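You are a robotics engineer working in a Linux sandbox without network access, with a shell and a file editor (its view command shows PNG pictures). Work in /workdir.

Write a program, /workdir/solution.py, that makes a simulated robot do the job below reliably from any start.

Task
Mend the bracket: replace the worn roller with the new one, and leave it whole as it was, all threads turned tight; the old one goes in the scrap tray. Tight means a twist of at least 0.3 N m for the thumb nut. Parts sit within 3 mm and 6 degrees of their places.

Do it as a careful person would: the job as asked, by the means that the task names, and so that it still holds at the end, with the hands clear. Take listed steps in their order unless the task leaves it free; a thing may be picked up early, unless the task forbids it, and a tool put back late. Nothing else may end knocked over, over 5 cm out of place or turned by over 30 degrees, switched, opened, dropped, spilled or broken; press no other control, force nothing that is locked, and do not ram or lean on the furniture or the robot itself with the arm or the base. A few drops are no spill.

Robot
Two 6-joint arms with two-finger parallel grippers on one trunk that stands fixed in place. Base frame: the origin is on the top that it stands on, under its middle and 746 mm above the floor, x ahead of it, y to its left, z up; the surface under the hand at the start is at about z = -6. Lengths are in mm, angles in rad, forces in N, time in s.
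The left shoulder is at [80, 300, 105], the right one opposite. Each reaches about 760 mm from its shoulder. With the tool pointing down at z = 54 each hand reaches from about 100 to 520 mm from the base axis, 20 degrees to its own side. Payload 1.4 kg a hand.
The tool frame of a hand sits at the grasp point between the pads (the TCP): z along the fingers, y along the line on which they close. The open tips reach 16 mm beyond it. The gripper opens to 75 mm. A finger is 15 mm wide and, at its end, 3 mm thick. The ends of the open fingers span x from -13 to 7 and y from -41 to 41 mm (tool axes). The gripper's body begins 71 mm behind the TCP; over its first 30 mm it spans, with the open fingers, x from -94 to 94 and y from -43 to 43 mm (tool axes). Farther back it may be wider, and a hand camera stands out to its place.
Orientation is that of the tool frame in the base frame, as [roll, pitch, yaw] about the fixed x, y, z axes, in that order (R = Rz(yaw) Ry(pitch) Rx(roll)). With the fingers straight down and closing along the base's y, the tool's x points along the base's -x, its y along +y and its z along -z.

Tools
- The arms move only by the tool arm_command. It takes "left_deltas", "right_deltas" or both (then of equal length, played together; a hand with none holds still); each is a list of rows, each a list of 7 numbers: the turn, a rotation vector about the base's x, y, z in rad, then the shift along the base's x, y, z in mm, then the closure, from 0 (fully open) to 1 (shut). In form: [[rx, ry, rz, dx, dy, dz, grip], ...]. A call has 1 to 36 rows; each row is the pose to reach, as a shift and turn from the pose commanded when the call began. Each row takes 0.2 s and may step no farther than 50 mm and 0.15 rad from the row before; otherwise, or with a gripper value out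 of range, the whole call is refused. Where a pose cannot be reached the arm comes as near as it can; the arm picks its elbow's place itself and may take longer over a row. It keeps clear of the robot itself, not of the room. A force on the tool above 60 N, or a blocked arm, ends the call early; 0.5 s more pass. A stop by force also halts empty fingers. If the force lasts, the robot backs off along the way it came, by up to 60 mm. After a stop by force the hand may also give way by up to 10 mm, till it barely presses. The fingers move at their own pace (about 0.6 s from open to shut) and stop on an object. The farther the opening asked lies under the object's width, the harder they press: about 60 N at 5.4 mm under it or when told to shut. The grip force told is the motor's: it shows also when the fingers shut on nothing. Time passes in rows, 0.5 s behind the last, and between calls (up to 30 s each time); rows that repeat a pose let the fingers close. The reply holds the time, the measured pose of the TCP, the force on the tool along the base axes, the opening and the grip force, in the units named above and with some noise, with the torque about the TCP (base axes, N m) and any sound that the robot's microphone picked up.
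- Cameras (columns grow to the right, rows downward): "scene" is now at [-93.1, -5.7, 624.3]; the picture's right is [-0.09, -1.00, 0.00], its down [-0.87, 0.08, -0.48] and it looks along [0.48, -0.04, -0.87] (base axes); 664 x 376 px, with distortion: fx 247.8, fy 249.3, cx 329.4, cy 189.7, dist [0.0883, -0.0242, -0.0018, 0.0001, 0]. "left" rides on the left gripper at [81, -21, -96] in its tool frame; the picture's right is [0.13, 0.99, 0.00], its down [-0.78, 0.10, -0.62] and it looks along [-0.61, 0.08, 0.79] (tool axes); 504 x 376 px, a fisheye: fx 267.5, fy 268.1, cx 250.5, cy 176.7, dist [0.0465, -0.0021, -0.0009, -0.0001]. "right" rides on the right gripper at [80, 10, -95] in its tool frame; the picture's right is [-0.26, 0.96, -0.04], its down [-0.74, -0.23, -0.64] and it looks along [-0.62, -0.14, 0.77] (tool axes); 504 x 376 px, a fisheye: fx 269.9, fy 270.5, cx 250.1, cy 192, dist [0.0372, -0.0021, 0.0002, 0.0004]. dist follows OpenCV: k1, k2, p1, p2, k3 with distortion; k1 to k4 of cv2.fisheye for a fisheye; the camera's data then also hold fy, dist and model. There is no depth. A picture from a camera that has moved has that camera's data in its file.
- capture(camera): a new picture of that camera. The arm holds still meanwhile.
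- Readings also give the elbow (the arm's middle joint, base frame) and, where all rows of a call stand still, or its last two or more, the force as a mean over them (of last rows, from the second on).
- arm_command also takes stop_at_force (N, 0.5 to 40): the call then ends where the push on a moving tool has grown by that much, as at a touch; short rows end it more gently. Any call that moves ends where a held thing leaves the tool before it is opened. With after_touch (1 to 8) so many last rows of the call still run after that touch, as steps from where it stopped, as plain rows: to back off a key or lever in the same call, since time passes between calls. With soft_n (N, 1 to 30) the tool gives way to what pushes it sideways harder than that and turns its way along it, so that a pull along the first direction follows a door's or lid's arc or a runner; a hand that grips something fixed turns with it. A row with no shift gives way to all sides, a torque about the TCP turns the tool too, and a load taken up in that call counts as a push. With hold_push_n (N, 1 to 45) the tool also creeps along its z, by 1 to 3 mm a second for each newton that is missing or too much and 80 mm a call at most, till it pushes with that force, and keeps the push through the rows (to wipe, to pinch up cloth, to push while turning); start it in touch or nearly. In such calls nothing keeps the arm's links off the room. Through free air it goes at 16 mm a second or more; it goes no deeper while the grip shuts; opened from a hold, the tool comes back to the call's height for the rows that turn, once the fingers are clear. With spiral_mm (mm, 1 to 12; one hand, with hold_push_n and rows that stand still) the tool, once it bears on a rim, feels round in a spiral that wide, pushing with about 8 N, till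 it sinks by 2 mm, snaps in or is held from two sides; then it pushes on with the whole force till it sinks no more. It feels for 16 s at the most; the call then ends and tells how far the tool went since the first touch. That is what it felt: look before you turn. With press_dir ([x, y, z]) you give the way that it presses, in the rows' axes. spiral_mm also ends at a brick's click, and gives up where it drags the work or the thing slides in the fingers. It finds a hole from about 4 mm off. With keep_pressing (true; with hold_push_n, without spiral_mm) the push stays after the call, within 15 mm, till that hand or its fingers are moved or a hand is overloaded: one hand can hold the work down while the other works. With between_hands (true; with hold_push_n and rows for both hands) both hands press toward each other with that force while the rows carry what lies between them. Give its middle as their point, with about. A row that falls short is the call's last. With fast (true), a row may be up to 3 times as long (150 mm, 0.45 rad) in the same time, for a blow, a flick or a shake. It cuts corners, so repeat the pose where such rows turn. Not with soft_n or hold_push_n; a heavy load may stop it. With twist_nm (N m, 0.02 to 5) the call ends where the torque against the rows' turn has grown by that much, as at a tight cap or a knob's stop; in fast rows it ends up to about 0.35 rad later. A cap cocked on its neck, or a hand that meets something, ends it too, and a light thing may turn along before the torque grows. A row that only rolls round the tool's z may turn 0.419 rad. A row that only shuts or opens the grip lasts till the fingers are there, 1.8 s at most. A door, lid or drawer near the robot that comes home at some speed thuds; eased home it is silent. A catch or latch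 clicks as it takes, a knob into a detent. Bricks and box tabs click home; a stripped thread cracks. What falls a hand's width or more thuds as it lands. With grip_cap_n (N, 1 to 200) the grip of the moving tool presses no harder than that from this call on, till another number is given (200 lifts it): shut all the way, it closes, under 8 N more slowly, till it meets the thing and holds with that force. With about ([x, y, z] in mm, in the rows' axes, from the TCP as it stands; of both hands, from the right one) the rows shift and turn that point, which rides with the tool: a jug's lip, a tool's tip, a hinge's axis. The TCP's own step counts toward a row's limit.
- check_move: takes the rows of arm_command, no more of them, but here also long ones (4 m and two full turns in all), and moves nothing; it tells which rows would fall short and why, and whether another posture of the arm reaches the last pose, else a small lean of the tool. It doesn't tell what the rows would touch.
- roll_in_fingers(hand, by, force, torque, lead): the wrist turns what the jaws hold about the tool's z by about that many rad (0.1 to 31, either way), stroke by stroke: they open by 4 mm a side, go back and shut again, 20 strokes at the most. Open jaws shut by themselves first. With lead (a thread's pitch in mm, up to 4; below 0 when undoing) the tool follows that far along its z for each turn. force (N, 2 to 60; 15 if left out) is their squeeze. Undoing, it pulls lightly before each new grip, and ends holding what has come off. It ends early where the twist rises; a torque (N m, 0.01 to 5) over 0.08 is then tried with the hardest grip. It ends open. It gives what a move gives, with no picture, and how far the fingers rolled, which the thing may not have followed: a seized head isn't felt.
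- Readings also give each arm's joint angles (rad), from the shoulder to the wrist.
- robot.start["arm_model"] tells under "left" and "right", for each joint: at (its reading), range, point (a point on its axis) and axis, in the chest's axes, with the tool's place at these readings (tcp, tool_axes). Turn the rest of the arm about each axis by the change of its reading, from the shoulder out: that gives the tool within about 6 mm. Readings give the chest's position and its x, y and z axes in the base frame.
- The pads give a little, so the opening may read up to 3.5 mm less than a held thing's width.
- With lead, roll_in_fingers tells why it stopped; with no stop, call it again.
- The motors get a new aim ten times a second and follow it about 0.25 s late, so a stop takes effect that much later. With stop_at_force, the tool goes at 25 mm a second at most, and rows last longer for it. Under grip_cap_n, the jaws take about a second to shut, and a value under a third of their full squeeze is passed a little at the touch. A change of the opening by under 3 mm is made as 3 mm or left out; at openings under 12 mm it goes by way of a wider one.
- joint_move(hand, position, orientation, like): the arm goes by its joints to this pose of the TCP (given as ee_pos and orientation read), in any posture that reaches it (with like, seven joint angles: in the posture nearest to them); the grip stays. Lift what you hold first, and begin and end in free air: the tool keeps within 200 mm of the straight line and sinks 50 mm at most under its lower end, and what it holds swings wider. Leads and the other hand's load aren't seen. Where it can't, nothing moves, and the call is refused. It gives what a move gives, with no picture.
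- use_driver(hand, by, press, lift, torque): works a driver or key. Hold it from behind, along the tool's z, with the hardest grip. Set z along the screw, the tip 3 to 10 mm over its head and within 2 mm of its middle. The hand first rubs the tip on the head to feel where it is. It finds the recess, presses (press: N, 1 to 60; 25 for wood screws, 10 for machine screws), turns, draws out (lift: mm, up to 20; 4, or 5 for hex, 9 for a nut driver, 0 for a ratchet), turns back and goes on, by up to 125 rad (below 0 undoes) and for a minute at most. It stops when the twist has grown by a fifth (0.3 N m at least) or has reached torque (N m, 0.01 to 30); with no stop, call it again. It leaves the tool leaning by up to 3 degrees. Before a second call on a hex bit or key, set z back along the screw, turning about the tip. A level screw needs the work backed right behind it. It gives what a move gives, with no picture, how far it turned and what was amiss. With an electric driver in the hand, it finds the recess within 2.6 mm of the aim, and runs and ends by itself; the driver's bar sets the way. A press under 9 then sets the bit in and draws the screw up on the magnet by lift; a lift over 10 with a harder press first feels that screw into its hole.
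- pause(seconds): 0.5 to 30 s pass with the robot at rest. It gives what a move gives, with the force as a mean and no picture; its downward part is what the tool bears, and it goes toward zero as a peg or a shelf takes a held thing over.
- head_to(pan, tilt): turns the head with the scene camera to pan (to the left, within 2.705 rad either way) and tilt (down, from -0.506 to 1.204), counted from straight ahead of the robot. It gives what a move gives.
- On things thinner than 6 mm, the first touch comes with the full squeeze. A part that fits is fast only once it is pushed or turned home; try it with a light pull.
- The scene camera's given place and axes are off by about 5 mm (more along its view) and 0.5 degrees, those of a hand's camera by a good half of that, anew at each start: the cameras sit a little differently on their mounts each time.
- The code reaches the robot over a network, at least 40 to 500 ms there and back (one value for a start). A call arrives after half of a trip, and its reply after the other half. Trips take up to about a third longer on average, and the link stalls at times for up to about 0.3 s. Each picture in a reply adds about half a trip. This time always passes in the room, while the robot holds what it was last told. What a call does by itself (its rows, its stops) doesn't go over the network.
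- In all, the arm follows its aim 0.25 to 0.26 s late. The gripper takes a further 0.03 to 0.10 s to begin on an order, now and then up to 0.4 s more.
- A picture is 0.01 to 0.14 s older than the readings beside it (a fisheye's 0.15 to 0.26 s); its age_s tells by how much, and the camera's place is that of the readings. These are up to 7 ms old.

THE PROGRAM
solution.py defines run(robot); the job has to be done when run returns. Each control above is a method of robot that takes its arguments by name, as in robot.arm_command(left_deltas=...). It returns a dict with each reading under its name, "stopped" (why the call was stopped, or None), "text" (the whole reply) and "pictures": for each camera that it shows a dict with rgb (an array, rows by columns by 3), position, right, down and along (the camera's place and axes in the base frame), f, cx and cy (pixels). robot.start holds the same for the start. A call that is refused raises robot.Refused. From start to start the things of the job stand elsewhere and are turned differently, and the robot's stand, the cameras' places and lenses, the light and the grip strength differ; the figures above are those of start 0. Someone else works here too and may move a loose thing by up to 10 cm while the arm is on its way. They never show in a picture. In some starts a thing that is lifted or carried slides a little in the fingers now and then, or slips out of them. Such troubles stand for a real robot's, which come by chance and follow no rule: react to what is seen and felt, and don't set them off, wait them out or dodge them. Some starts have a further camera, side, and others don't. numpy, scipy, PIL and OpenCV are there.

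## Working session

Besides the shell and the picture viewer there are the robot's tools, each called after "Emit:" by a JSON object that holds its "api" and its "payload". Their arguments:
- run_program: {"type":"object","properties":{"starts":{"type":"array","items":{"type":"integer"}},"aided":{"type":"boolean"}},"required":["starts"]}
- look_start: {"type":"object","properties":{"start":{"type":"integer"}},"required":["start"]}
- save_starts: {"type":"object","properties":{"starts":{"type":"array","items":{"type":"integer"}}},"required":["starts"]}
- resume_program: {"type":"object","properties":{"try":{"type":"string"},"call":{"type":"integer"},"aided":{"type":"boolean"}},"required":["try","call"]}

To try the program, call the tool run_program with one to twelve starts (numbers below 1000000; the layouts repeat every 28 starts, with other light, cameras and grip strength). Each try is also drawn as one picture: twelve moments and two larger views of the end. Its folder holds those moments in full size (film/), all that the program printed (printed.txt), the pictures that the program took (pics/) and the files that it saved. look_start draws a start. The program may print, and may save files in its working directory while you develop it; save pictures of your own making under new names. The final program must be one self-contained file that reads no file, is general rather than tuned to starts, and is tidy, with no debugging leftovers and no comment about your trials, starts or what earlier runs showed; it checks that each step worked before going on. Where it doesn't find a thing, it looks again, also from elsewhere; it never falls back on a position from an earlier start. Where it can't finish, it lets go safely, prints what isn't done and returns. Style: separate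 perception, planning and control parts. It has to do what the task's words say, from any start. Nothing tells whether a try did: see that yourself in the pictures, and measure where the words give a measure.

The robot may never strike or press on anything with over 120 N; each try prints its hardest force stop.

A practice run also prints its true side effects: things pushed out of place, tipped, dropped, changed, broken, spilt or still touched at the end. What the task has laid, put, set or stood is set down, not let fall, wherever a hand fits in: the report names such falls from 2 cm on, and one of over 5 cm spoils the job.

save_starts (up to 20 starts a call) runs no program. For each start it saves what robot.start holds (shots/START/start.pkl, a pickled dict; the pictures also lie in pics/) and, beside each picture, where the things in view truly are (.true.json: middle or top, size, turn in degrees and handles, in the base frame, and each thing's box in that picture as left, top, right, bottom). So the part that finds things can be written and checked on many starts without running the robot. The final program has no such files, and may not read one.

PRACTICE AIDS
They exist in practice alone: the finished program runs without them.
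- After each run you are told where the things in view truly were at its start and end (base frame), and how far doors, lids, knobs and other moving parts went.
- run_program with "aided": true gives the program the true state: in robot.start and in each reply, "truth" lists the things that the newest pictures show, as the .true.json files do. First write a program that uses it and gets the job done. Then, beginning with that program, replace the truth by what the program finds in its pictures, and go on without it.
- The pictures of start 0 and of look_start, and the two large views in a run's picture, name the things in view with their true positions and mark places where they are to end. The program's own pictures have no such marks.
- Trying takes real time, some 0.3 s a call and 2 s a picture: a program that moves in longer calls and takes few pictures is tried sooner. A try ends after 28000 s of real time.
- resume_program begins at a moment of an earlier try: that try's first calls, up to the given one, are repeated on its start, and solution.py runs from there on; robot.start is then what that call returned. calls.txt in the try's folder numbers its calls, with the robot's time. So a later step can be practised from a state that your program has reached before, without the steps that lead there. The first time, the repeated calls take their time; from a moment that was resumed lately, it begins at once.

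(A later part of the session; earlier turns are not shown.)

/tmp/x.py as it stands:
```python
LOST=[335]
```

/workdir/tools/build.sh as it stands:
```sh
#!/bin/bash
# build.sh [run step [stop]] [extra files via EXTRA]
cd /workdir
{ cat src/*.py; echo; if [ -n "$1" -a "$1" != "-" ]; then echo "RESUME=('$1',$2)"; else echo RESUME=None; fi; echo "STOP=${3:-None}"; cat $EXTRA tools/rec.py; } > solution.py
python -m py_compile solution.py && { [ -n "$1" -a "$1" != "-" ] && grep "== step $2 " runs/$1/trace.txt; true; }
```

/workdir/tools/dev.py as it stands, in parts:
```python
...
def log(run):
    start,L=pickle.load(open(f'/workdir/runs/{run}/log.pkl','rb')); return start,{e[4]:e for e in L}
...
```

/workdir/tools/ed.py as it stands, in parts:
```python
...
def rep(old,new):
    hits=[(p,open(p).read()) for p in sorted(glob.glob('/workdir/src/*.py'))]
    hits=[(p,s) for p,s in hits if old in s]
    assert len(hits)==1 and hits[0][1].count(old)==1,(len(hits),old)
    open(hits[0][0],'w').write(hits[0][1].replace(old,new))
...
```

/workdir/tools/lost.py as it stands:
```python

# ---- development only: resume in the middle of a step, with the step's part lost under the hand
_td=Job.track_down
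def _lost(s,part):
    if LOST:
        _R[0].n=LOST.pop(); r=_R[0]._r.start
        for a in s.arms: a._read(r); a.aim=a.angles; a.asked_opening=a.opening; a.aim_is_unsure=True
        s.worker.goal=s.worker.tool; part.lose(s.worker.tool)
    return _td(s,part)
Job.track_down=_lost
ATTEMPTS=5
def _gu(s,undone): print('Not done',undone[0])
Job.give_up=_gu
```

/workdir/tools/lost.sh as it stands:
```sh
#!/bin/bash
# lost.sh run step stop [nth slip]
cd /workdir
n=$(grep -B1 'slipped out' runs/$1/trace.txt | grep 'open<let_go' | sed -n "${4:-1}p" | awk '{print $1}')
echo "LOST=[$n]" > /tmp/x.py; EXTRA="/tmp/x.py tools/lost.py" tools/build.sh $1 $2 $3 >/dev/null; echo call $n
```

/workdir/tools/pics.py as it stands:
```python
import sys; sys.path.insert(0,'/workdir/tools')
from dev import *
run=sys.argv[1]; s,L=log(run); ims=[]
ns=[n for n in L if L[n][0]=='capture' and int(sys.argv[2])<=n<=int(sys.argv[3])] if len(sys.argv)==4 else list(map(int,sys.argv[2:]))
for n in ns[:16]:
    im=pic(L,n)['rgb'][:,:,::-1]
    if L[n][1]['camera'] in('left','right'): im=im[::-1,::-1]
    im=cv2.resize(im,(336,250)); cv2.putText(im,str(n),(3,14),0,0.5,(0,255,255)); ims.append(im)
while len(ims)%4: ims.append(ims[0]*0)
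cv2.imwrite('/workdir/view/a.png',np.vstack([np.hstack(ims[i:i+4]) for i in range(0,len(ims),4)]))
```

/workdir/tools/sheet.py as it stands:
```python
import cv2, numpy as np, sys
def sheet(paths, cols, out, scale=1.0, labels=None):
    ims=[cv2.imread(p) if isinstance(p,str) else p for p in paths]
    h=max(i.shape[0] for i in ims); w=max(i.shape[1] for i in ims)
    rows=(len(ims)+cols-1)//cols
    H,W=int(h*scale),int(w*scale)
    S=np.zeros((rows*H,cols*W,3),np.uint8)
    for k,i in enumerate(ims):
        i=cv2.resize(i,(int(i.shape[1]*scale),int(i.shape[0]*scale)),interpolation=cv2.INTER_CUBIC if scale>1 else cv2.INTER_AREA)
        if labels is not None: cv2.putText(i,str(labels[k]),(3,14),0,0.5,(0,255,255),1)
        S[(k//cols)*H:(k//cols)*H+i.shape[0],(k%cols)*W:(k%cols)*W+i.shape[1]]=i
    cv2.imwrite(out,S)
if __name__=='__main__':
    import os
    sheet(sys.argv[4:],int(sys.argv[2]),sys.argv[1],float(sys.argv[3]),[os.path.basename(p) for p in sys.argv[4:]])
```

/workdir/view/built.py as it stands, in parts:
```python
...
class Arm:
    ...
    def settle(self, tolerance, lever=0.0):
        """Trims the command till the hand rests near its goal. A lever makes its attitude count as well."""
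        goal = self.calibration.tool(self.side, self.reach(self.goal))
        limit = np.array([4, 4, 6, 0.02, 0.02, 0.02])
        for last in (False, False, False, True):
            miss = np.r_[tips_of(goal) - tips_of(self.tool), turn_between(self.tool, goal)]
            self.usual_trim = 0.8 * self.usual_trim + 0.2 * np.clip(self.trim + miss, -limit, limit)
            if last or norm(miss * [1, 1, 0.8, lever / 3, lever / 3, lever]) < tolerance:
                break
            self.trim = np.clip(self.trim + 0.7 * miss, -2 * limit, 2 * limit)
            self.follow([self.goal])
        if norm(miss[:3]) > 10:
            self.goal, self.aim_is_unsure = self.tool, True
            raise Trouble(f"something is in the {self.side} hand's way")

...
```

```bash
cd /workdir && cat src/c_parts.py src/h_plan.py
```

```text
# Rolls and pitches at which a part may come to rest other than level and upright.
PROPPED, ON_SIDE, ON_OTHER_SIDE, UPSIDE_DOWN = (0, 0), (np.pi / 2, 0), (-np.pi / 2, 0), (np.pi, 0)


def bore(radius, height, tint, x=0.0):
    return [hole(radius, end, tint, (x, 0)) for end in (0, height)]


class Kind:
    """A sort of part: its solids from its underside up, where the fingertips go and how hard they squeeze.

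    It is looked for by the colour of one solid, its cue. Its falls are the ways in which it may lie
    after one. A soft part may be squashed by no more than its give.
    """

    def __init__(self, solids, colour, grip_height, squeeze, grip_x=0.0, holes=(0.0,),
                 cue=0, falls=(PROPPED, ON_SIDE), give=np.inf):
        body = solids[0]
        self.solids, self.colour, self.squeeze = solids, colour, squeeze
        self.holes, self.cue, self.falls, self.give = holes, solids[cue], falls, give
        self.grip_point, self.waist = np.array([grip_x, 0.0, grip_height]), np.array([grip_x, 0.0, body.middle[2]])
        self.is_round, self.is_vivid = not body.core.any(), colour in (RED, GREEN, BLUE, YELLOW)
        self.middle, self.width, self.body_top = body.middle, body.width, body.profile[-1, 1]
        rims = [solid.outline(1000 * UP)[0] for solid in solids]
        self.body_hull, self.hull = rims[0], np.vstack(rims)
        self.height = self.hull[:, 2].max()
        self.mounted = [body.tinted(colour) if cue == 0 else body]  # how it looks on the bracket, its holes filled
        self.mounted += [solid for solid in solids[1:] if solid.radius > 7 or solid.at[0] not in holes]

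    def shows(self, colour):
        return max(np.dot(colour, self.colour), np.dot(colour, self.solids[0].tint)) > 0.2

    def across(self, grasp):
        """The line in its frame along which the fingers of a tool at this pose come to hold it."""
        x, y, z = grasp[:3, 1]
        axis = np.array([x, y, 0] if self.is_round else [0, y * (abs(y) > 0.45), z * (abs(z) > 0.3)])
        return axis / norm(axis)

    def span(self, grasp):
        return self.width if self.is_round else np.ptp(self.body_hull @ self.across(grasp))

    def pinched(self, grasp, size):
        """A tool's pose in the part's frame once the fingers have squared and centred it."""
        fingers, axis, point = grasp[:3, 1], self.across(grasp), self.waist * size
        grasp = turned(grasp, np.cross(fingers, axis) / np.sinc(np.arccos(min(fingers @ axis, 1)) / np.pi), point)
        grasp = pose_of(axis * (axis @ (point - grasp[:3, 3]))) @ grasp
        return flat_pose(0, 0, np.pi / 2 - bearing(axis)) @ grasp if self.is_round else grasp

    def resting(self, pose, size, level=0.0):
        """The pose, raised or lowered till the part touches a level."""
        return raised(pose, level - apply(pose, self.hull * size)[:, 2].min())


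# The bracket's frame lies on the table under the middle of the plate; the idler sits on the post at -x.
POST_X, PIN_X, PULLEY_X = 95.0, -58.0, -15.9
PLATE_TOP, SHANK_TOP, PIN_TOP, POST_TOP = 15.45, 67.2, 86.3, 109.0
THREAD_PITCH, THREAD_LENGTH, MOST_TURNS = 1.25, 6.3, 11

POSTS = [Solid(drum(*section), None, (x, 0)) for x in (-POST_X, POST_X)
         for section in ((11, PLATE_TOP, 24), (6, 24, SHANK_TOP), (4, SHANK_TOP, POST_TOP))]
PLATE = [Solid([(0, PLATE_TOP)], EITHER, core=(149.9, 59.9)),
         Solid([(0, PLATE_TOP)], EITHER, (0, -41.9), core=(50.2, 8.2)),
         Solid(drum(1, 0, PLATE_TOP - 0.5), None, core=(149, 59), gap=50),
         *(hole(3.4, PLATE_TOP, LIGHT, (x, y)) for x in (-138.4, 138.4) for y in (-42, 42)), *POSTS]

ROLLER = Kind([Solid(drum(27.75, 0, 24.2, 2), BLUE), *bore(21.2, 24.2, BLUE)], BLUE, 14.0, 25)
WORN_ROLLER = Kind([Solid(drum(27.75, 0, 24.2, 2), EITHER), *bore(21.2, 24.2, DARK)], DRAB, 14.0, 25)
RING = Kind([Solid(drum(14.65, 0, 8.1), YELLOW, gap=2), *bore(6.3, 8.1, LIGHT)], YELLOW, 3.0, 40)
SPACER = Kind([Solid(drum(11.05, 0, 12.1), EITHER, gap=2), *bore(6.25, 12.1, LIGHT)], LIGHT, 5.0, 20)
BUSH = Kind([Solid(drum(11.45, 0, 8.8), DARK_GREEN, gap=2), *bore(4.4, 8.8, LIGHT)], GREEN, 3.5, 15, give=3.5)
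NUT = Kind([Solid(drum(14.55, 5.8, 20, 1), RED, gap=2), hole(3.9, 0, LIGHT), hole(3.9, 20, RED),
            Solid(drum(9.3, 0, 5.8), EITHER)], RED, 9.5, 20, falls=(PROPPED, ON_SIDE, UPSIDE_DOWN))
BRACE = Kind([Solid(drum(11.2, 0, 10), DARK, core=(100.7, 3.5)), Solid(drum(12, 10, 18.1), None, (POST_X, 0)),
              *bore(4.5, 10, LIGHT, -POST_X), *bore(4.5, 18.1, LIGHT, POST_X),
              Solid([(2.8, 17)], LIGHT, (PIN_X, 0), gap=1.2)], DARK, 2.5, 50, holes=(-POST_X, POST_X),
             falls=(PROPPED, ON_SIDE, ON_OTHER_SIDE, UPSIDE_DOWN))
IDLER = Kind([Solid(drum(7.3, 0, 8), YELLOW, (-57.5, 0), core=(44.5, 5.55)), *bore(3.55, 8, YELLOW, PIN_X),
              *bore(4.5, 8, YELLOW, -POST_X), Solid(drum(21, 8.9, 31.4), EITHER, (PULLEY_X, 0)),
              Solid(drum(6.05, 31.4, 32.6), DARK, (PULLEY_X, 0), gap=2)], LIGHT, 3.3, 50, -70.0, (-POST_X, PIN_X),
             cue=-2, falls=(PROPPED, (0.9, -0.1), (-0.9, -0.1), (np.pi / 2, -0.1), (-np.pi / 2, -0.1), (np.pi, -0.3)))

TRAY_FLOOR, TRAY_HEIGHT = 4.0, 27.0
TRAY = [Solid(drum(2, 0, TRAY_FLOOR - 0.5), None, core=(66, 56), gap=50)]
TRAY += [Solid(drum(3, 0, TRAY_HEIGHT), None, at, core, gap=50) for side in (1, -1)
         for at, core in (((0, 55 * side), (65, 0)), ((65 * side, 0), (0, 55)))]

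# What sits on a post from the bottom up, each with the height of its underside.
SEATS = {ROLLER: 23.8, WORN_ROLLER: 23.8, RING: 48.4, SPACER: 56.5, BRACE: 69.0, IDLER: 79.0, BUSH: 87.1, NUT: 96.0}


# ======================================================================================
# Planning
# ======================================================================================

POINTING_DOWN = np.diag([-1.0, 1.0, -1.0, 1.0])
TO_TIPS = pose_of((0, 0, TIP))
KNUCKLE = (-94, 0, -90)  # where the gripper's body stands out farthest, in the tool frame
HOVER = POST_TOP + 6  # the height of a part's underside when it is lined up with its post
CARRY = 130.0  # the height at which anything passes over the bracket
PRESS_OPENING = 14.0
DRAWN_IN = 190.0  # how far from its foot a hand swings where little room is known
SMALL_LEANS = (0.0, 0.08, 0.16, 0.24, 0.32, 0.4, 0.48, -0.12)
ALL_LEANS = SMALL_LEANS + (-0.3, 0.6, 0.7, 0.8)


def hand_pose(tips, heading, lean=0.0):
    """The tool's pose with its fingertips at a point, facing a heading, the fingers tipped ahead by lean."""
    return flat_pose(tips[0], tips[1], heading, tips[2]) @ pose_of(turn=(0, -lean, 0)) @ POINTING_DOWN @ inv(TO_TIPS)


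def tips_of(tool):
    return tool[:3, 3] + TIP * tool[:3, 2]


def heading_of(tool):
    return bearing(np.cross(tool[:3, 1], UP))


def lean_of(tool):
    return np.arctan2(tool[:3, 2] @ along(heading_of(tool)), -tool[2, 2])


def tilt_of(grasp):
    """How far a tool is rolled about a part's length, from straight over its top."""
    return np.arctan2(grasp[1, 2], -grasp[2, 2])


def backed_off(tool, way):
    """The tool moved as steeply upward as it can go without a finger closing in on what lies between them."""
    direction = UP - tool[2, 1] * tool[:3, 1]
    return pose_of(way * direction / norm(direction)) @ tool


def drawn_in(arm, outward, radius=DRAWN_IN):
    """A pose high over the table and near the arm's foot, swung away from the other arm by an angle."""
    swing = outward * np.sign(arm.foot[1])
    return hand_pose(arm.foot + along(swing) * radius + UP * 180, swing)


def gap_between(balls, others):
    return (cdist(balls[0], others[0]) - balls[1][:, None] - others[1]).min()


def hand_balls(opening, mount):
    """Centres and radii of balls that fill the fingers, the gripper's body and its camera, in the tool frame."""
    balls = [(*mount[:3, 3] - 8 * mount[:3, 2], 24), (40, 0, -110, 22), (-44, 0, -135, 36), (-44, 0, -180, 40)]
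    balls += [(x, y, -92, 21) for x in (-73, -44, -13) for y in (-28, 0, 28)]
    balls += [(x, y, -80, 9) for x in np.linspace(-86, -2, 7) for y in np.linspace(-42, 42, 7)]
    for z in (14, 7, -2, -12, -25, -40, -58):
        rear, front, inner, outer = (np.interp(-z, -FINGER[:, 4], column) for column in FINGER.T[:4])
        radius = max(2, (outer - inner) / 2)
        balls += [(x, side * (opening / 2 + outer - radius), z, radius)
                  for x in np.linspace(rear + radius, front - radius, 4) for side in (1, -1)]
    return np.array(balls)[:, :3], np.array(balls)[:, 3]


class Planner:
    """Chooses grasps, places to lay parts aside and a way to hold the plate down.

    A grasp is the tool's pose in the part's frame.
    """

    def __init__(self, scene):
        self.scene = scene
        self.failed_presses = []

    def worker_and_helper(self):
        posts = [self.scene.on_bracket(x, 0)[:3, 3] for x in (-POST_X, POST_X)]
        return sorted(self.scene.arms, key=lambda arm: max(norm(post - arm.foot) for post in posts))

    @staticmethod
    def view(arm, point, height, roll):
        """A hand pose that shows a point on the table."""
        facing, distance = bearing(point - arm.foot), norm((point - arm.foot)[:2])
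        beyond = max(0, distance - 420)
        tips = arm.foot + along(facing) * np.clip(distance, 200, 420) + UP * height
        return hand_pose(tips, facing + roll / (1 + beyond / 80), min(0.45, beyond / 300))

    def bracket_views(self, arm):
        """Hand poses that show the bracket from several sides and with the wrist at several angles."""
        for x, height, roll in ((0, 145, 0), (70, 150, -0.8), (60, 138, 0.7), (-70, 150, 1.1), (-80, 138, -0.6)):
            yield self.view(arm, self.scene.on_bracket(x, 0)[:3, 3], height, roll)

    def views_of(self, arm, point):
        """Hand poses, clear of tall things, that show a place from several sides."""
        room, back = self.scene.room(), -along(bearing(point - arm.foot))
        for roll in (0, 1.2, -1.2):
            tools = (self.view(arm, point + back * short, 140, roll) for short in (20, 60, 100))
            yield from itertools.islice((tool for tool in tools if at_cells(room, apply(tool, KNUCKLE)) > 0
                                         and tips_of(tool)[0] > 0 and arm.may_go(tool)), 1)

    def has_room(self, arm, outward, radius):
        """Whether the table is known to be free of tall things under the hand, at these swings and out to a radius."""
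        points = [tips_of(drawn_in(arm, swing, far)) for swing in outward for far in range(200, int(radius) + 120, 20)]
        return at_cells(self.scene.room(), np.array(points)).min() > 0

    def swing_radius(self, arm):
        return next((radius for radius in (290, 240) if self.has_room(arm, np.linspace(-1.1, 0, 23), radius)), DRAWN_IN)

    def table_views(self, arm, radius):
        for outward in (-1.2, -0.4, 0.4, 1.2) if radius == DRAWN_IN else (0.7, 0.0, -0.7):
            if (radius == DRAWN_IN and outward < 1) or outward == 0 or self.has_room(arm, [outward], radius):
                yield drawn_in(arm, outward, radius)

    def headroom(self, arm, tool, opening):
        """How far the hand, all but its fingertips, stays over the table."""
        centres, radii = hand_balls(opening, self.scene.calibration.mounts[arm.side])
        return (apply(tool, centres)[:, 2] - radii)[radii > 10].min()

    def clearance(self, arm, tool, opening, but=None):
        """How far the hand stays from the table and the things on it."""
        centres, radii = hand_balls(opening, self.scene.calibration.mounts[arm.side])
        model = self.scene.bracket_model(but) + self.scene.loose_model(but, held=False)
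        gaps = gap_to(model, self.scene.size, apply(tool, centres)) - radii
        return min(gaps.min(), self.headroom(arm, tool, opening))

    def grasp_of(self, kind, turn, lean):
        return hand_pose(kind.grip_point * self.scene.size + UP * 3 * abs(lean), turn, lean)

    @staticmethod
    def rolls(limit=1.8):
        return sorted(np.linspace(-limit, limit, 13), key=abs)

    def turns(self, arm, kind, pose):
        """The headings, in a part's frame, from which it can be gripped."""
        if kind.is_round:
            return bearing(pose[:3, 3] - arm.foot) - yaw_of(pose) + np.array(self.rolls())
        return [np.pi, 0.0]

    def setting(self, arm, kind, grasp, pose, limit=1.8):
        """The pose, turned if the part is round, in which the arm best holds it there; and its misfit."""
        options = [pose]
        if kind.is_round:
            yaw = bearing(pose[:3, 3] - arm.foot) - heading_of(grasp)
            options = [flat_pose(*pose[:2, 3], yaw + roll, pose[2, 3]) for roll in self.rolls(limit)]
        best = (pose, np.inf)
        for option in options:
            best = min(best, (option, arm.misfit(option @ grasp)), key=lambda pair: pair[1])
            if best[1] == 0:
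                break
        return best

    def post_grasp(self, arm, part):
        """A grasp with which a part can be drawn straight up off its post."""
        seat, hover = self.scene.seat(part), self.scene.on_bracket(part.post, HOVER)
        grasps = [self.grasp_of(part.kind, turn, lean) for lean in SMALL_LEANS
                  for turn in self.turns(arm, part.kind, seat)[:7]]
        return min(grasps, key=lambda grasp: arm.misfit(hover @ grasp) + arm.misfit(seat @ grasp))

    def suits(self, arm, part, onward):
        """Whether an arm holds a part so that it can bring it to a pose."""
        return part.holder is arm and not part.is_askew and abs(lean_of(inv(part.grip))) < 0.55 and \
            self.setting(arm, part.kind, inv(part.grip), onward)[1] < 0.2

    def upright_grasps(self, arm, part, onward):
        """Costs and grasps with which the arm can also hold the part at the onward pose, if there is one."""
        @functools.cache
        def misfit(turn, lean):
            return 0 if onward is None else self.setting(arm, kind, self.grasp_of(kind, turn, lean), onward, 1.0)[1]
        kind = part.kind
        for lean in ALL_LEANS if onward is None else SMALL_LEANS:
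            for rank, turn in enumerate(self.turns(arm, kind, part.pose)):
                strain = misfit(0 if kind.is_round else turn, lean)
                if strain < 0.15:
                    yield 20 * strain + abs(lean) + rank / 40, self.grasp_of(kind, turn, lean)

    def righting_grasps(self, arm, part):
        """Costs and grasps on a round part that has tipped over; the best come most nearly from its top."""
        pose, on_side = part.pose, abs(part.pose[2, 2]) < 0.5
        middle = apply(pose, part.kind.middle * self.scene.size)
        middle[2] = max(middle[2], apply(pose, part.kind.hull * self.scene.size)[:, 2].min() + 7)
        facing, rolls = (bearing(pose[:3, 2]), (0, np.pi)) if on_side else (bearing(middle - arm.foot), self.rolls())
        for roll, lean in itertools.product(rolls, (0.7, -0.7, 0.55, -0.55) + (0,) * int(on_side)):
            grasp = inv(pose) @ hand_pose(middle, facing + roll, lean) @ pose_of(3 * UP)
            yield abs(lean_of(grasp)), grasp

    def makeshift_grasps(self, part):
        """Costs and grasps on a long part, however it lies: best on two faces, else deeper and on two edges."""
        kind, pose, size, facing = part.kind, part.pose, self.scene.size, yaw_of(part.pose)
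        level = apply(pose, kind.hull * size)[:, 2].min()
        for shift, roll, lean, tilt in itertools.product((0, 15, -20), (0, np.pi), (0, 0.3, -0.3), self.rolls(0.6)):
            middle = apply(pose, (kind.waist + [shift, 0, 0]) * size)
            grasp = inv(pose) @ turned(hand_pose(middle, facing + roll, lean), along(facing) * tilt, middle)
            _, y, z = across = kind.across(grasp)
            grasp = grasp @ pose_of((7.5 if y * z else 2 if y else -3) * UP)
            skew = norm(grasp[:3, 1] - across) + abs(grasp[0, 2]) + bool(y * z)
            if tips_of(pose @ grasp)[2] - (kind.span(grasp) / 2 + 7) * abs(np.sin(tilt)) > level + 0.5:
                yield 2 + abs(tilt_of(grasp)) + 2 * skew + abs(shift) / 50, grasp

    def table_grasp(self, arm, part, onward=None):
        """A free grasp on a loose part, or None. Without an onward pose, any that lifts it will do."""
        kind, room, options = part.kind, self.scene.room(), []
        grasps = list(self.upright_grasps(arm, part, onward)) if is_upright(part.pose) else []
        if onward is None and not (kind.is_round and grasps):
            grasps += self.righting_grasps(arm, part) if kind.is_round else self.makeshift_grasps(part)
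        for cost, grasp in grasps:
            tool = part.pose @ grasp
            crowding = max(0, 30 - at_cells(room, apply(tool, KNUCKLE)))
            clearance = self.clearance(arm, tool, min(FULL_OPENING, kind.span(grasp) + 14), part)
            if clearance > 1:
                options.append((cost + crowding / 100 + 1 / min(clearance, 12), grasp))
        for _, grasp in sorted(options, key=score_of):
            if arm.misfit(part.pose @ grasp) == 0 and arm.may_go(raised(part.pose @ grasp, 40), part.pose @ grasp):
                return grasp
        return None

    def ways_to_turn(self, arm, nut):
        """Costs, pairs of a lean and of how far the hand rolls to either side, and the poses that these take."""
        seat, hover = self.scene.seat(nut), self.scene.on_bracket(nut.post, HOVER)
        facing = bearing(hover[:3, 3] - arm.foot) - yaw_of(hover)
        for sweep in (1.6, 1.3, 1.0, 0.7):
            options = []
            for lean in SMALL_LEANS:
                grasps = [self.grasp_of(NUT, facing + roll, lean) for roll in np.linspace(-sweep, sweep, 7)]
                cost = 800 * max(arm.misfit(hover @ grasp) for grasp in grasps) + 60 * abs(lean) + 40 / sweep
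                options.append((cost, (lean, sweep), [pose @ grasp for grasp in grasps for pose in (hover, seat)]))
            yield min(options, key=score_of)

    def ways_to_pull(self, arm, part):
        """Costs, grasps with which to pull a part off, and the poses that these take."""
        seat, hover = self.scene.seat(part), self.scene.on_bracket(part.post, HOVER)
        for turn in self.turns(arm, part.kind, seat):
            grasps = [self.grasp_of(part.kind, turn, lean) for lean in SMALL_LEANS[:-1]]
            misfit, grasp = min(((arm.misfit(hover @ grasp), grasp) for grasp in grasps), key=score_of)
            yield 300 * misfit, grasp, [raised(seat, rise) @ grasp for rise in (75, 50, 25, 0)]

    def lie(self, part):
        """How to set a held part down, with its grip over the origin: as nearly upright as the hand can lean,
        or else on its side. Also the wrist's rolls, the best first."""
        grasp, centred = inv(part.grip), flat_pose(-part.kind.grip_point[0] * self.scene.size, 0)
        lean = lean_of(grasp)
        if not part.kind.is_round and abs(tilt_of(grasp)) > 0.4:
            return self.rolled_over(part, centred)
        if abs(lean) < 0.83:
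            return centred, self.rolls(1.5)[:5 if part.kind.is_round else None]
        left_over, most = (np.pi / 2, 0.6 + part.kind.width / 200) if abs(lean) > 1.1 else (0.0, 0.65)
        hand_lean = np.clip(lean - np.sign(lean) * left_over, -most, most)
        return pose_of(turn=grasp[:3, 1] * (lean - hand_lean)) @ centred, self.rolls(1.5)[::-1]

    def rolled_over(self, part, centred):
        """The same for a long part, which is rolled about its length with the fingers pointing outward."""
        grasp = inv(part.grip)
        for most in np.linspace(1.15, 0.7, 10):
            roll = np.clip(tilt_of(grasp), -most, most) - tilt_of(grasp)
            pose = part.kind.resting(pose_of(turn=(roll, 0, 0)) @ centred, self.scene.size)
            if self.headroom(part.holder, pose @ grasp, part.span + 14) > 9:
                break
        return pose, wrap(heading_of(pose @ grasp) - bearing((pose @ grasp)[:3, 2])) * np.array([1, 0.8])

    def parking(self, arm, part, taker, shunned=None):
        """A free place on the table for a held part, from where the taker can pick it up again."""
        scene, kind, grasp = self.scene, part.kind, inv(part.grip)
        lie, rolls = self.lie(part)
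        bare, room = depth_in(ndimage.binary_closing(scene.bare)), scene.room()
        model = scene.bracket_model()[:1] + scene.loose_model(held=False)
        free = np.minimum(bare + 8, gap_to(model, scene.size, GRID))
        spots = GRID[::4, ::4][free[::4, ::4] > 22 + kind.width / 2]
        costs = norm(spots - scene.on_bracket(part.post, 0)[:3, 3], axis=1) / 2
        for hand, radius in ((arm, 300 + 150 * abs((lie @ grasp)[2, 1])), (taker, 300)):
            beyond = norm(spots - hand.foot, axis=1) - radius
            in_reach = (np.abs(beyond - 15) < 125) & (spots[:, 0] > hand.foot[0])
            spots, costs = spots[in_reach], (costs + 2 * np.maximum(0, beyond))[in_reach]
        costs += 3 * np.maximum(0, 60 - at_cells(room, spots))
        if shunned is not None:
            costs -= norm(spots - shunned.foot, axis=1).clip(0, 650)
        for margin, spot, roll in itertools.product((14, 9, 4), spots[np.argsort(costs)], rolls):
            yaw = bearing(spot - arm.foot) + roll - heading_of(lie @ grasp)
            pose = kind.resting(flat_pose(*spot[:2], yaw) @ lie, scene.size)
            tool = pose @ grasp
            if at_cells(free, apply(pose, kind.hull * scene.size)).min() > 22 and \
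                    at_cells(room, apply(tool, KNUCKLE)) > 10 and \
                    self.clearance(arm, tool, part.span + 14, part) > margin and \
                    arm.misfit(tool) == 0 and arm.may_go(raised(tool, 40), tool):
                return pose
        raise Trouble(f"there is no free place for the {part.name}")

    def presses(self, arm, part):
        """Costs, poses in which the fingertips hold the plate down for work on a part, and their balls."""
        scene, room = self.scene, self.scene.room()
        obstacles = [(POSTS, scene.calibration.bracket)] + scene.bracket_model()[1:] + scene.loose_model()
        fingers = np.vstack(hand_pieces(PRESS_OPENING)[1:])
        hand, widths = hand_balls(PRESS_OPENING, scene.calibration.mounts[arm.side])
        places = {138: 0, 48: 8, 10: 11} if part.kind is RING else {138: 30, 48: 0, -48: 0, -138: 0}
        for x, y, veer, lean, roll in itertools.product(places, (-44, -34, 0, 34, 44), (-0.5, 0, 0.5),
                                                        (0.3, 0.5, 0.7, 0.85, 1.0), (-1.5, -0.8, 0, 0.8, 1.5)):
            point = scene.on_bracket(x * np.sign(part.post), PLATE_TOP, y)[:3, 3]
            tool = hand_pose(point, bearing(point - arm.foot) + veer, lean) @ flat_pose(0, 0, roll)
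            tool = pose_of(point - min(apply(tool, fingers), key=lambda corner: corner[2])) @ tool
            centres = apply(tool, hand)
            over_plate = np.where(widths > 10, centres[:, 2] - point[2], 1000)
            clearance = (np.minimum(gap_to(obstacles, scene.size, centres), over_plate) - widths).min()
            if clearance > 5 and arm.misfit(tool) == 0:
                centres, radii = arm.balls(tool, PRESS_OPENING)
                crowding = (radii - at_cells(room, centres))[norm(centres - point, axis=1) < 250].max()
                cost = places[x] + abs(y) / 8 + 10 * abs(veer) + 3 * abs(roll) + 25 * lean
                cost += 40 * sum(norm(tool - other) < 15 for other in self.failed_presses)
                yield cost + max(0, crowding) / 3 + 2 * max(0, 14 - clearance), tool, (centres, radii)

    def hold(self, worker, helper, part):
        """A way to work on a part, with the worker's rest and poses and the pose in which the helper presses."""
        def balls(arm, tools, opening=FULL_OPENING):
            return [np.concatenate(column) for column in zip(*(arm.balls(tool, opening) for tool in tools))]

        @functools.cache
        def route(number, outward):
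            rest, tools = drawn_in(worker, outward), ways[number][2]
            first, last = (worker.arc(rest, worker.overhead(tools[end])) for end in (0, -1))
            return balls(worker, first[::2] + last[::2])
        ways = list((self.ways_to_turn if part.kind is NUT else self.ways_to_pull)(worker, part))
        presses, options = list(self.presses(helper, part)), []
        for number, (cost, _, tools) in enumerate(ways):
            at_work = balls(worker, tools)
            gaps = [gap_between(at_work, pressing) for _, _, pressing in presses]
            options += [(cost + more + max(0, 30 - gap), number, press, pressing)
                        for gap, (more, press, pressing) in zip(gaps, presses) if gap > 8]
        for (_, number, press, pressing), outward in itertools.product(sorted(options, key=score_of), (0.0, 0.4, 0.8)):
            (_, way, tools), rest = ways[number], drawn_in(worker, outward)
            above = [raised(press, CARRY), raised(press, CARRY / 2)]
            closer = pose_of(8 * (along(bearing(tips_of(tools[0]) - apply(press, -100 * UP))) + UP)) @ press
            if gap_between(route(number, outward), pressing) > 8 and \
                    gap_between(worker.balls(rest), balls(helper, above)) > 30 and \
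                    worker.may_go_beside(rest, tools, closer):
                return way, rest, tools, press
        raise Trouble("the plate can't be held down")
```

```bash
cd /workdir && cat tools/rec.py | head -120; cat tools/dev.py; grep -n "^3[5-7][0-9] " runs/032_start231/calls.txt | head -40; ls runs/032_start231 runs/032_start231/pics | head -60
```

```text
# ---- development only: records every call, traces, checkpoints
import pickle as _pickle, time as _time, traceback as _tb, sys as _sys
_T0=_time.time()
class _Rec:
    def __init__(s,robot): s._r=robot; s.start=robot.start; s.Refused=robot.Refused; s.log=[]; s.truth=robot.start.get('truth'); s.n=0; s.views=[]; s.t=0; s.last=robot.start
    def __getattr__(s,name):
        def call(**kw):
            t=_time.time(); s.n+=1
            if t-_T0>7000: print('CUT OFF'); raise SystemExit
            r=getattr(s._r,name)(**kw); q=dict(r); s.truth=r.get('truth',s.truth); s.t=r.get('time',s.t); s.last=r if 'left_opening' in r else s.last
            q['pictures']={k:{**p,'rgb':cv2.imencode('.png',p['rgb'])[1]} for k,p in r.get('pictures',{}).items()}
            for p in r.get('pictures',{}).values(): p['n']=s.n
            s.log.append((name,kw,q,_time.time()-t,s.n))
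            ex=[l[:230] for l in r['text'].split('\n') if not l.startswith(('left_','right_','time','chest','head','taken','stops so far','every row is in')) and 'joints allow' not in l]
            if ex: print('   #',s.n,name,ex)
            return r
        return call
_G=globals(); _J=[None]; _R=[None]
class _P(_pickle.Pickler):
    def persistent_id(s,o):
        if isinstance(o,_Rec): return 'robot'
        if isinstance(o,(Kind,type)):
            for k,v in _G.items():
                if v is o and (isinstance(o,Kind) or o.__module__==Kind.__module__): return k
class _U(_pickle.Unpickler):
    def persistent_load(s,k): return _R[0] if k=='robot' else _G[k]
def _st(a):
    sc=_J[0].scene; B=inv(sc.calibration.bracket); T=B@a.tool; e=six_of(inv(a.goal@TO_TIPS)@a.tool@TO_TIPS)*[1,1,1,1e3,1e3,1e3]
    t=f"{a.side[0]} tips {(tips_of(T)/sc.size).round(1)} err {e.round(1)} F {_R[0].last.get(a.side+'_ft_force')} Tz {a.twist} g {_R[0].last.get(a.side+'_grip_force')} o {a.opening}"
    if a.load: P=B@sc.pose(a.load); t+=f" part {(apply(P,[(x*sc.size,0,0) for x in a.load.kind.holes])/sc.size).round(1).ravel()}"
    return t
def _trace(cls,name,after):
    f=getattr(cls,name)
    def g(*a,**k):
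        r=f(*a,**k); t=after(r,*a,**k)
        if t: print(f' {_R[0].n} {name}',t)
        return r
    setattr(cls,name,g)
def _caller():
    f=_sys._getframe(); out=[]
    while f and len(out)<3:
        if f.f_code.co_name not in('g','<lambda>','_caller','follow','<genexpr>'): out.append(f.f_code.co_name)
        f=f.f_back
    return '<'.join(out)
_pi=Photo.__init__
def _init(s,picture,camera): _pi(s,picture,camera); s.n=picture.get('n',0)
Photo.__init__=_init
def _m(m,ph,model,size,doubt,others=(),good=1):
    mo=model[0][1]@nudge(m.offset)@inv(model[0][1])
    _R[0].views.append(dict(n=ph.n,tag=_caller(),camera=ph.camera,pose=mo@model[0][1],size=size,pts=ph.edges([(q,mo@p) for q,p in model],size,others)[0],blocked=np.packbits(ph.blocked)))
    return f"[{_caller()}] n={m.count} q={m.quality:.2f} {(m.offset*[1,1,1,57,57,57]).round(1)}"
_trace(Photo,'match',_m)
_trace(Arm,'play',lambda r,a,*x,**k:f'[{_caller()}] '+_st(a))
_trace(Scene,'gauge',lambda r,s,part,ph:f'{r} '+_st(part.holder))
_trace(Scene,'spot',lambda r,s,part,ph,**k:f'{part.name} {r} '+(str(part.pose[:3,3].round(1)) if r else ''))
_at=Job.attempt; _K=[-1]
def _attempt(s,words,action):
    _J[0]=s; R=_R[0]
    if _K[0]<RESUME[1] if RESUME else False: _K[0]+=1; return True
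    if STOP is not None and _K[0]>=STOP: raise SystemExit
    print(f'== step {_K[0]} {words} call {R.n} t {R.t} size {s.scene.size:.4f} bracket',s.scene.calibration.state[-3:]*[1,1,57.3]); _P(open(f'state{_K[0]}.pkl','wb')).dump((R.n,R.start,s.__dict__)); _K[0]+=1
    return _at(s,words,action)
Job.attempt=_attempt
_ji=Job.__init__
def _jinit(s,robot):
    if not RESUME: return _ji(s,robot)
    robot.n,robot.start,d=_U(open(f'/workdir/runs/{RESUME[0]}/state{RESUME[1]}.pkl','rb')).load(); _ji(s,robot); s.__dict__.update(d); s.arms[0].other,s.arms[1].other=s.arms[::-1]
Job.__init__=_jinit
_run=run
def run(robot):
    np.set_printoptions(precision=2,suppress=True,linewidth=250)
    R=_R[0]=_Rec(robot); t=_time.time(); out=_sys.stdout; _sys.stdout=open('trace.txt','w',buffering=1)
    try: _run(R)
    except SystemExit: pass
    except Exception: print('CRASH',_tb.format_exc().replace('\n','\nCRASH '))
    finally:
        _sys.stdout=out; L=open('trace.txt').read().split('\n')
        print('\n'.join(l[:200] for l in L if l and not l.startswith((' ','==')))[-900:]); print([l[:60] for l in L if l.startswith('==')][-1:])
        _pickle.dump((R.start,R.log),open('log.pkl','wb')); _pickle.dump(R.views,open('views.pkl','wb')); print('real',round(_time.time()-t),'cpu',round(_time.process_time()))
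Arm.sounds=""
Handler.holding=False
Part.is_askew=False
Part.last_at=None
Planner.failed_presses=[]
Arm.fell_short=False
Arm.twist=0
Arm.aim_is_unsure=False
Part.misses=[]
Scene.shaded=np.zeros(GRID.shape[:2],bool)
import sys,glob,types,pickle,numpy as np,cv2
sys.path.insert(0,'/workdir/tools')
from sheet import sheet
np.set_printoptions(precision=2,suppress=True,linewidth=200)
def load(files=None):
    src=''.join(open(f).read() for f in (files or sorted(glob.glob('/workdir/src/*.py'))))
    open('/workdir/view/built.py','w').write(src)
    m=types.ModuleType('built'); sys.modules['built']=m; exec(compile(src,'/workdir/view/built.py','exec'),m.__dict__); return m
def draw(photo,pts=None,z=2,rot=True,col=(0,255,0),im=None):
    if im is None: im=cv2.resize(photo.rgb.clip(0,255).astype(np.uint8)[:,:,::-1],None,fx=z,fy=z,interpolation=cv2.INTER_CUBIC)
    if pts is not None and len(pts):
        for u in photo.pixels(pts): cv2.circle(im,tuple(np.round(((u+0.5)*z-0.5)*8).astype(int)),7,col,-1,cv2.LINE_AA,3)
    return cv2.rotate(im,cv2.ROTATE_180) if rot else im
class FakeRobot:
    class Refused(Exception): pass
    def check_move(s,**k): return {'text':'every row is in reach'}
def state(m,run,k):
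    R=FakeRobot()
    class U(pickle.Unpickler):
        def persistent_load(s,key): return R if key=='robot' else m.__dict__[key]
    n,start,d=U(open(f'/workdir/runs/{run}/state{k}.pkl','rb')).load()
    R.start=start
    j=m.Job.__new__(m.Job); j.__dict__.update(d)
    for p in j.scene.parts.values():
        for k,v in dict(last_at=None,misses=[],is_askew=False,holes={p.post+x for x in p.kind.holes}).items(): p.__dict__.setdefault(k,v)
    j.planner.__dict__.setdefault('failed_presses',[]); j.scene.__dict__.setdefault('shaded',j.scene.bare&False)
    return j
def log(run):
    start,L=pickle.load(open(f'/workdir/runs/{run}/log.pkl','rb')); return start,{e[4]:e for e in L}
def pic(L,n):
    p=dict(list(L[n][2]['pictures'].values())[0]); p['rgb']=cv2.imdecode(p['rgb'],1); return p
def at_pic(m,j,L,n):
    "sets the arm to where it was at capture n and gives the photo"
    side=L[n][1]['camera']; arm=[a for a in j.arms if a.side==side][0]
    for k in range(n,min(L)-1,-1):
        if 'left_opening' in L[k][2]:
            for a in j.arms: a._read(L[k][2])
            break
    p=pic(L,n); arm.angles=arm.chain.inverse(m.stated_pose(p)@m.inv(arm.stated_mount),arm.angles)
    return j.scene.photo(arm,p)
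350:350 687.0 s arm_command
351:351 688.1 s arm_command
352:352 689.3 s arm_command
353:353 691.1 s check_move
354:354 699.0 s arm_command
355:355 701.1 s arm_command
356:356 702.0 s arm_command
357:357 702.8 s arm_command
358:358 703.7 s arm_command
359:359 705.5 s check_move
360:360 706.5 s arm_command
361:361 714.5 s arm_command
362:362 715.6 s arm_command
363:363 716.4 s arm_command
364:364 717.3 s arm_command
365:365 718.2 s arm_command
366:366 718.3 s capture
367:367 720.5 s arm_command
368:368 720.7 s capture
369:369 722.1 s arm_command
370:370 723.0 s arm_command
371:371 723.9 s arm_command
372:372 724.7 s arm_command
373:373 726.5 s check_move
374:374 728.5 s arm_command
375:375 729.5 s arm_command
376:376 729.8 s check_move
377:377 730.8 s arm_command
378:378 735.9 s arm_command
379:379 736.1 s capture
runs/032_start231:
calls.txt
film
film.png
log.pkl
pics
printed.txt
solution.py
state4.pkl
trace.txt
views.pkl

runs/032_start231/pics:
384_right.json
384_right.png
388_right.json
388_right.png
391_right.json
391_right.png
393_right.json
393_right.png
413_right.json
413_right.png
415_right.json
415_right.png
427_right.json
427_right.png
431_right.json
431_right.png
434_right.json
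434_right.png
437_right.json
437_right.png
447_right.json
447_right.png
449_right.json
449_right.png
457_right.json
457_right.png
```

```bash
cd /workdir && grep -E "^ (349|35[0-9]|36[0-9]|37[0-2]) play" runs/032_start231/trace.txt | cut -c1-160; python - <<'E'
import sys; sys.path.insert(0,'tools')
from dev import *
s,L=log('032_start231')
for n in (349,352,355,358,360,362,365,367,369,372):
    print(n,L[n][2]['right_joint angles'],[l for l in L[n][2]['text'].split('\n') if 'allow' in l or 'reach' in l])
print([ (j['range']) for j in s['arm_model']['right']['joints']] if 'joints' in s['arm_model']['right'] else s['arm_model']['right'].keys())
E
python tools/pics.py 032_start231 339 379
```

```text
 349 play [move<pick_up<pick_up_somehow] r tips [168.8  13.4  18.9] err [ 0.9  1.3 -3.3 -0.6 -1.9  2.5] F [0.3, 0.3, 0.8] Tz -0.01 g 0.1 o 22.1
 350 play [settle<grip<pick_up] r tips [171.2  12.7  16.3] err [ 1.  -0.  -0.1 -1.6 -2.2  2.5] F [-0.6, 1.7, 0.8] Tz 0.0 g 0.0 o 22.1
 351 play [shut<grip<pick_up] r tips [174.1  11.6  20.5] err [ 3.3 -3.7 -2.6  9.9  9.1 -6.3] F [-0.4, -0.1, 1.3] Tz -0.01 g 55.2 o 7.7
 352 play [move<pick_up<pick_up_somehow] r tips [168.3  19.9  24.1] err [ -9.2   5.3   8.7 -11.4 -16.8  10.2] F [0.8, -0.2, -4.1] Tz 0.05 g 54.8 o 7.7 part [165
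 355 play [travel<lay_aside<fetch] r tips [-131.9 -200.1  122. ] err [ -7.1  28.4   5.3 -97.  -37.7  10.6] F [-0.1, 1.8, -2.3] Tz -0.01 g 54.9 o 7.5 part [-134.
 356 play [settle<travel<lay_aside] r tips [-139.5 -197.9  132.9] err [ -4.7  15.8   5.8 -50.  -14.6  -4. ] F [0.2, -0.8, -4.2] Tz 0.03 g 54.5 o 7.5 part [-141.
 357 play [settle<travel<lay_aside] r tips [-141.4 -196.1  132.9] err [ -3.4  14.7   7.7 -52.4 -11.1  -3.9] F [-0.4, -1.1, -4.1] Tz 0.01 g 55.9 o 7.5 part [-143
 358 play [settle<travel<lay_aside] r tips [-142.2 -194.8  132.4] err [ -2.5  14.7   8.9 -52.6  -9.5  -2.7] F [-0.2, 0.0, -3.4] Tz -0.02 g 55.1 o 7.5 part [-144
 360 play [travel<lay_aside<remove] r tips [-143.2 -195.7  137.3] err [ -3.5  10.7   9.1 -38.2  -9.8  -3.3] F [-0.2, -1.4, -4.0] Tz 0.04 g 54.5 o 7.5 part [-145
 362 play [travel<lay_aside<remove] r tips [402.5 -72.5 149.9] err [-11.5   4.3  -9.   -2.    3.6 -11.2] F [-0.2, -0.8, -4.4] Tz 0.01 g 55.0 o 7.5 part [398.5 -
 363 play [settle<travel<lay_aside] r tips [409.9 -75.6 148.4] err [-4.8  4.9 -5.  -5.4  4.7 -0.6] F [-0.2, 0.8, -3.6] Tz -0.05 g 54.7 o 7.5 part [405.8 -69.6 1
 364 play [settle<travel<lay_aside] r tips [409.9 -75.2 148.9] err [-5.   4.3 -5.  -4.4  0.4 -1.3] F [-0.7, -1.0, -4.5] Tz -0.02 g 54.9 o 7.5 part [405.9 -69.2 
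 365 play [settle<travel<lay_aside] r tips [410.5 -75.5 149.7] err [-4.2  3.6 -5.2 -4.3  0.4 -1.3] F [0.6, -0.9, -4.7] Tz 0.0 g 55.1 o 7.5 part [406.5 -69.5 142
 367 play [move<set_down<lay_aside] r tips [405.7 -77.7  37.4] err [ -5.1   2.3 -11.9   6.    0.    1.6] F [-1.2, 1.3, -1.9] Tz 0.01 g 55.1 o 7.5 part [401.7 -7
 369 play [move<set_down<lay_aside] r tips [401.2 -78.4  25.4] err [ -4.4   3.8 -13.6   9.2   0.9  -0.5] F [0.5, 0.1, -3.5] Tz 0.01 g 54.9 o 7.5 part [400.7 -73
 370 play [settle<set_down<lay_aside] r tips [402.6 -75.4  21.1] err [-6.3  5.  -8.9 -3.6 -2.4 -3.6] F [-1.1, 0.8, -2.8] Tz 0.04 g 55.4 o 7.5 part [402.1 -70.7 
 371 play [settle<set_down<lay_aside] r tips [403.5 -74.5  22. ] err [-6.1  3.7 -8.4  2.8 -1.3 -0.5] F [-0.7, 0.9, -2.8] Tz -0.02 g 55.1 o 7.5 part [402.9 -69.8
 372 play [settle<set_down<lay_aside] r tips [404.1 -74.5  22.4] err [-5.6  3.2 -8.3  4.9  1.2  2.5] F [0.3, 1.1, -2.0] Tz -0.01 g 54.8 o 7.5 part [403.5 -69.8 
349 [-0.054, 0.593, 0.0, 1.573, 1.319, 1.899, 0.108] ["right joints allow a turn about the tool's z of: [1.92, -2.269]"]
352 [-0.061, 0.593, 0.0, 1.541, 1.333, 1.892, 0.106] ["right joints allow a turn about the tool's z of: [1.92, -2.269]"]
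355 [1.356, -0.654, 0.0, 2.613, 0.332, 1.843, -1.541] ["right joints allow a turn about the tool's z of: [3.84, -0.349]"]
358 [1.353, -0.634, 0.0, 2.608, 0.267, 1.868, -1.566] ["right joints allow a turn about the tool's z of: [3.84, -0.349]"]
360 [1.347, -0.607, 0.0, 2.546, 0.342, 1.857, -1.562] ["right joints allow a turn about the tool's z of: [3.84, -0.349]"]
362 [-0.674, -0.67, 0.0, 2.606, 0.297, 2.012, -1.532] ["right joints allow a turn about the tool's z of: [3.84, -0.349]"]
365 [-0.726, -0.665, 0.0, 2.602, 0.286, 1.969, -1.555] ["right joints allow a turn about the tool's z of: [3.84, -0.349]"]
367 [-0.716, -0.351, 0.0, 2.979, -0.412, 1.976, -1.55] ["right joints allow a turn about the tool's z of: [3.84, -0.349]"]
369 [-0.696, -0.309, 0.0, 2.974, -0.398, 1.986, -1.529] ["right joints allow a turn about the tool's z of: [3.84, -0.349]"]
372 [-0.703, -0.26, 0.0, 2.964, -0.435, 1.981, -1.531] ["right joints allow a turn about the tool's z of: [3.84, -0.349]"]
dict_keys(['at', 'range', 'point', 'axis', 'slides', 'tcp', 'tool_axes'])
```

View /workdir/view/a.png

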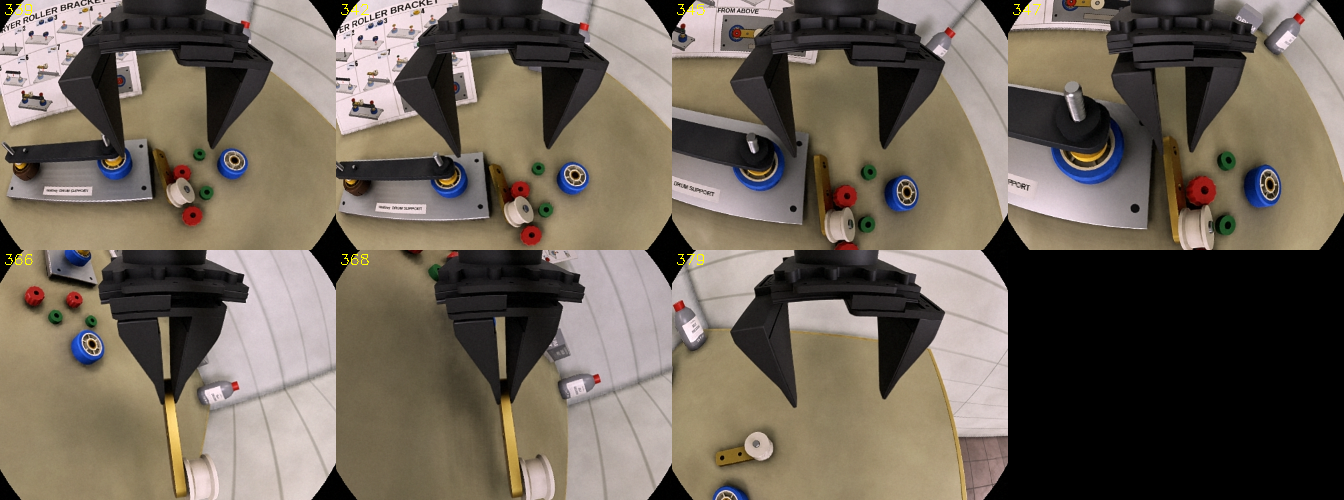

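```bash
cd /workdir && cat tools/ed.py && python - <<'E'
import sys; sys.path.insert(0,'tools')
from ed import *
rep('''        limit = np.array([4, 4, 6, 0.02, 0.02, 0.02])
''','''        limit = np.array([4, 4, 6, 0.02, 0.02, 0.02])
        utmost = limit * (2 + 4 * abs(goal[2, 1]) * bool(self.load))  # a loaded hand sags most when it is on its side
''')
rep("self.trim = np.clip(self.trim + 0.7 * miss, -2 * limit, 2 * limit)","self.trim = np.clip(self.trim + 0.7 * miss, -utmost, utmost)")
E
python tools/unused.py; tools/lost.sh 030_start231 4 5
```

```text
import glob
def rep(old,new):
    hits=[(p,open(p).read()) for p in sorted(glob.glob('/workdir/src/*.py'))]
    hits=[(p,s) for p,s in hits if old in s]
    assert len(hits)==1 and hits[0][1].count(old)==1,(len(hits),old)
    open(hits[0][0],'w').write(hits[0][1].replace(old,new))
def between(a,b,new):
    "replaces from a up to (not including) b"
    hits=[(p,open(p).read()) for p in sorted(glob.glob('/workdir/src/*.py'))]
    hits=[(p,s) for p,s in hits if a in s]
    assert len(hits)==1 and hits[0][1].count(a)==1,(len(hits),a)
    p,s=hits[0]; i=s.index(a); k=s.index(b,i+1) if b else len(s)
    open(p,'w').write(s[:i]+new+s[k:])
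unused ['_', '__init__', 'run']
2402 lines; long: []
call 335
```

Emit:
{"api": "resume_program", "payload": {"try": "030_start231", "call": 335}}

```text
start 231: the program ran to its end; ended at 886 s after 99 calls; force stops 0; side effects: none; picture: runs/033_start231/film.png
truly, at the start (base frame, mm): bracket plate middle [361.0, -207.0, 49.0], turned -103.0 degrees; new roller middle [277.0, -486.0, 8.0], turned 16.0 degrees; roller middle [340.0, -296.0, 31.0], turned -103.0 degrees; axle brace middle [361.0, -207.0, 71.0], turned -103.0 degrees; idler arm middle [372.0, -159.0, 89.0], turned -103.0 degrees; damping bush middle [381.0, -119.0, 84.0], turned -103.0 degrees; retaining ring middle [381.0, -118.0, 47.0], turned -103.0 degrees; retaining ring middle [340.0, -296.0, 47.0], turned -103.0 degrees; thumb nut middle [381.0, -118.0, 99.0], turned 122.0 degrees; thumb nut middle [340.0, -296.0, 98.0], turned -103.0 degrees; worn roller middle [381.0, -118.0, 31.0], turned -103.0 degrees; scrap top [493.0, 143.0, 0.0], turned -102.0 degrees; scrap tray middle [493.0, 143.0, 11.0], turned -102.0 degrees; leaflet middle [642.0, -199.0, 122.0], turned -93.0 degrees
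truly, at the end (base frame, mm): bracket plate middle [361.0, -207.0, 49.0], turned -103.0 degrees; new roller middle [277.0, -486.0, 8.0], turned 16.0 degrees; roller middle [341.0, -295.0, 31.0], turned -103.0 degrees; nylon spacer middle [381.0, -119.0, 56.0], turned -103.0 degrees; axle brace middle [361.0, -207.0, 71.0], turned -103.0 degrees; idler arm middle [194.0, -459.0, 13.0], turned -75.0 degrees; damping bush middle [251.0, -418.0, 1.0], turned 168.0 degrees; damping bush middle [322.0, -441.0, 1.0], turned -118.0 degrees; retaining ring middle [382.0, -119.0, 47.0], turned -103.0 degrees; retaining ring middle [340.0, -296.0, 47.0], turned -103.0 degrees; thumb nut middle [298.0, -394.0, 6.0], turned -175.0 degrees; thumb nut middle [225.0, -378.0, 6.0], turned 174.0 degrees; worn roller middle [381.0, -119.0, 31.0], turned -103.0 degrees; scrap top [493.0, 143.0, 0.0], turned -102.0 degrees; scrap tray middle [493.0, 143.0, 11.0], turned -102.0 degrees
While trying to take off the idler arm: the idler arm slipped out of the fingers
['== step 4 take off the idler arm call 317 t 0 size 0.9564 br']
real 337 cpu 163
```

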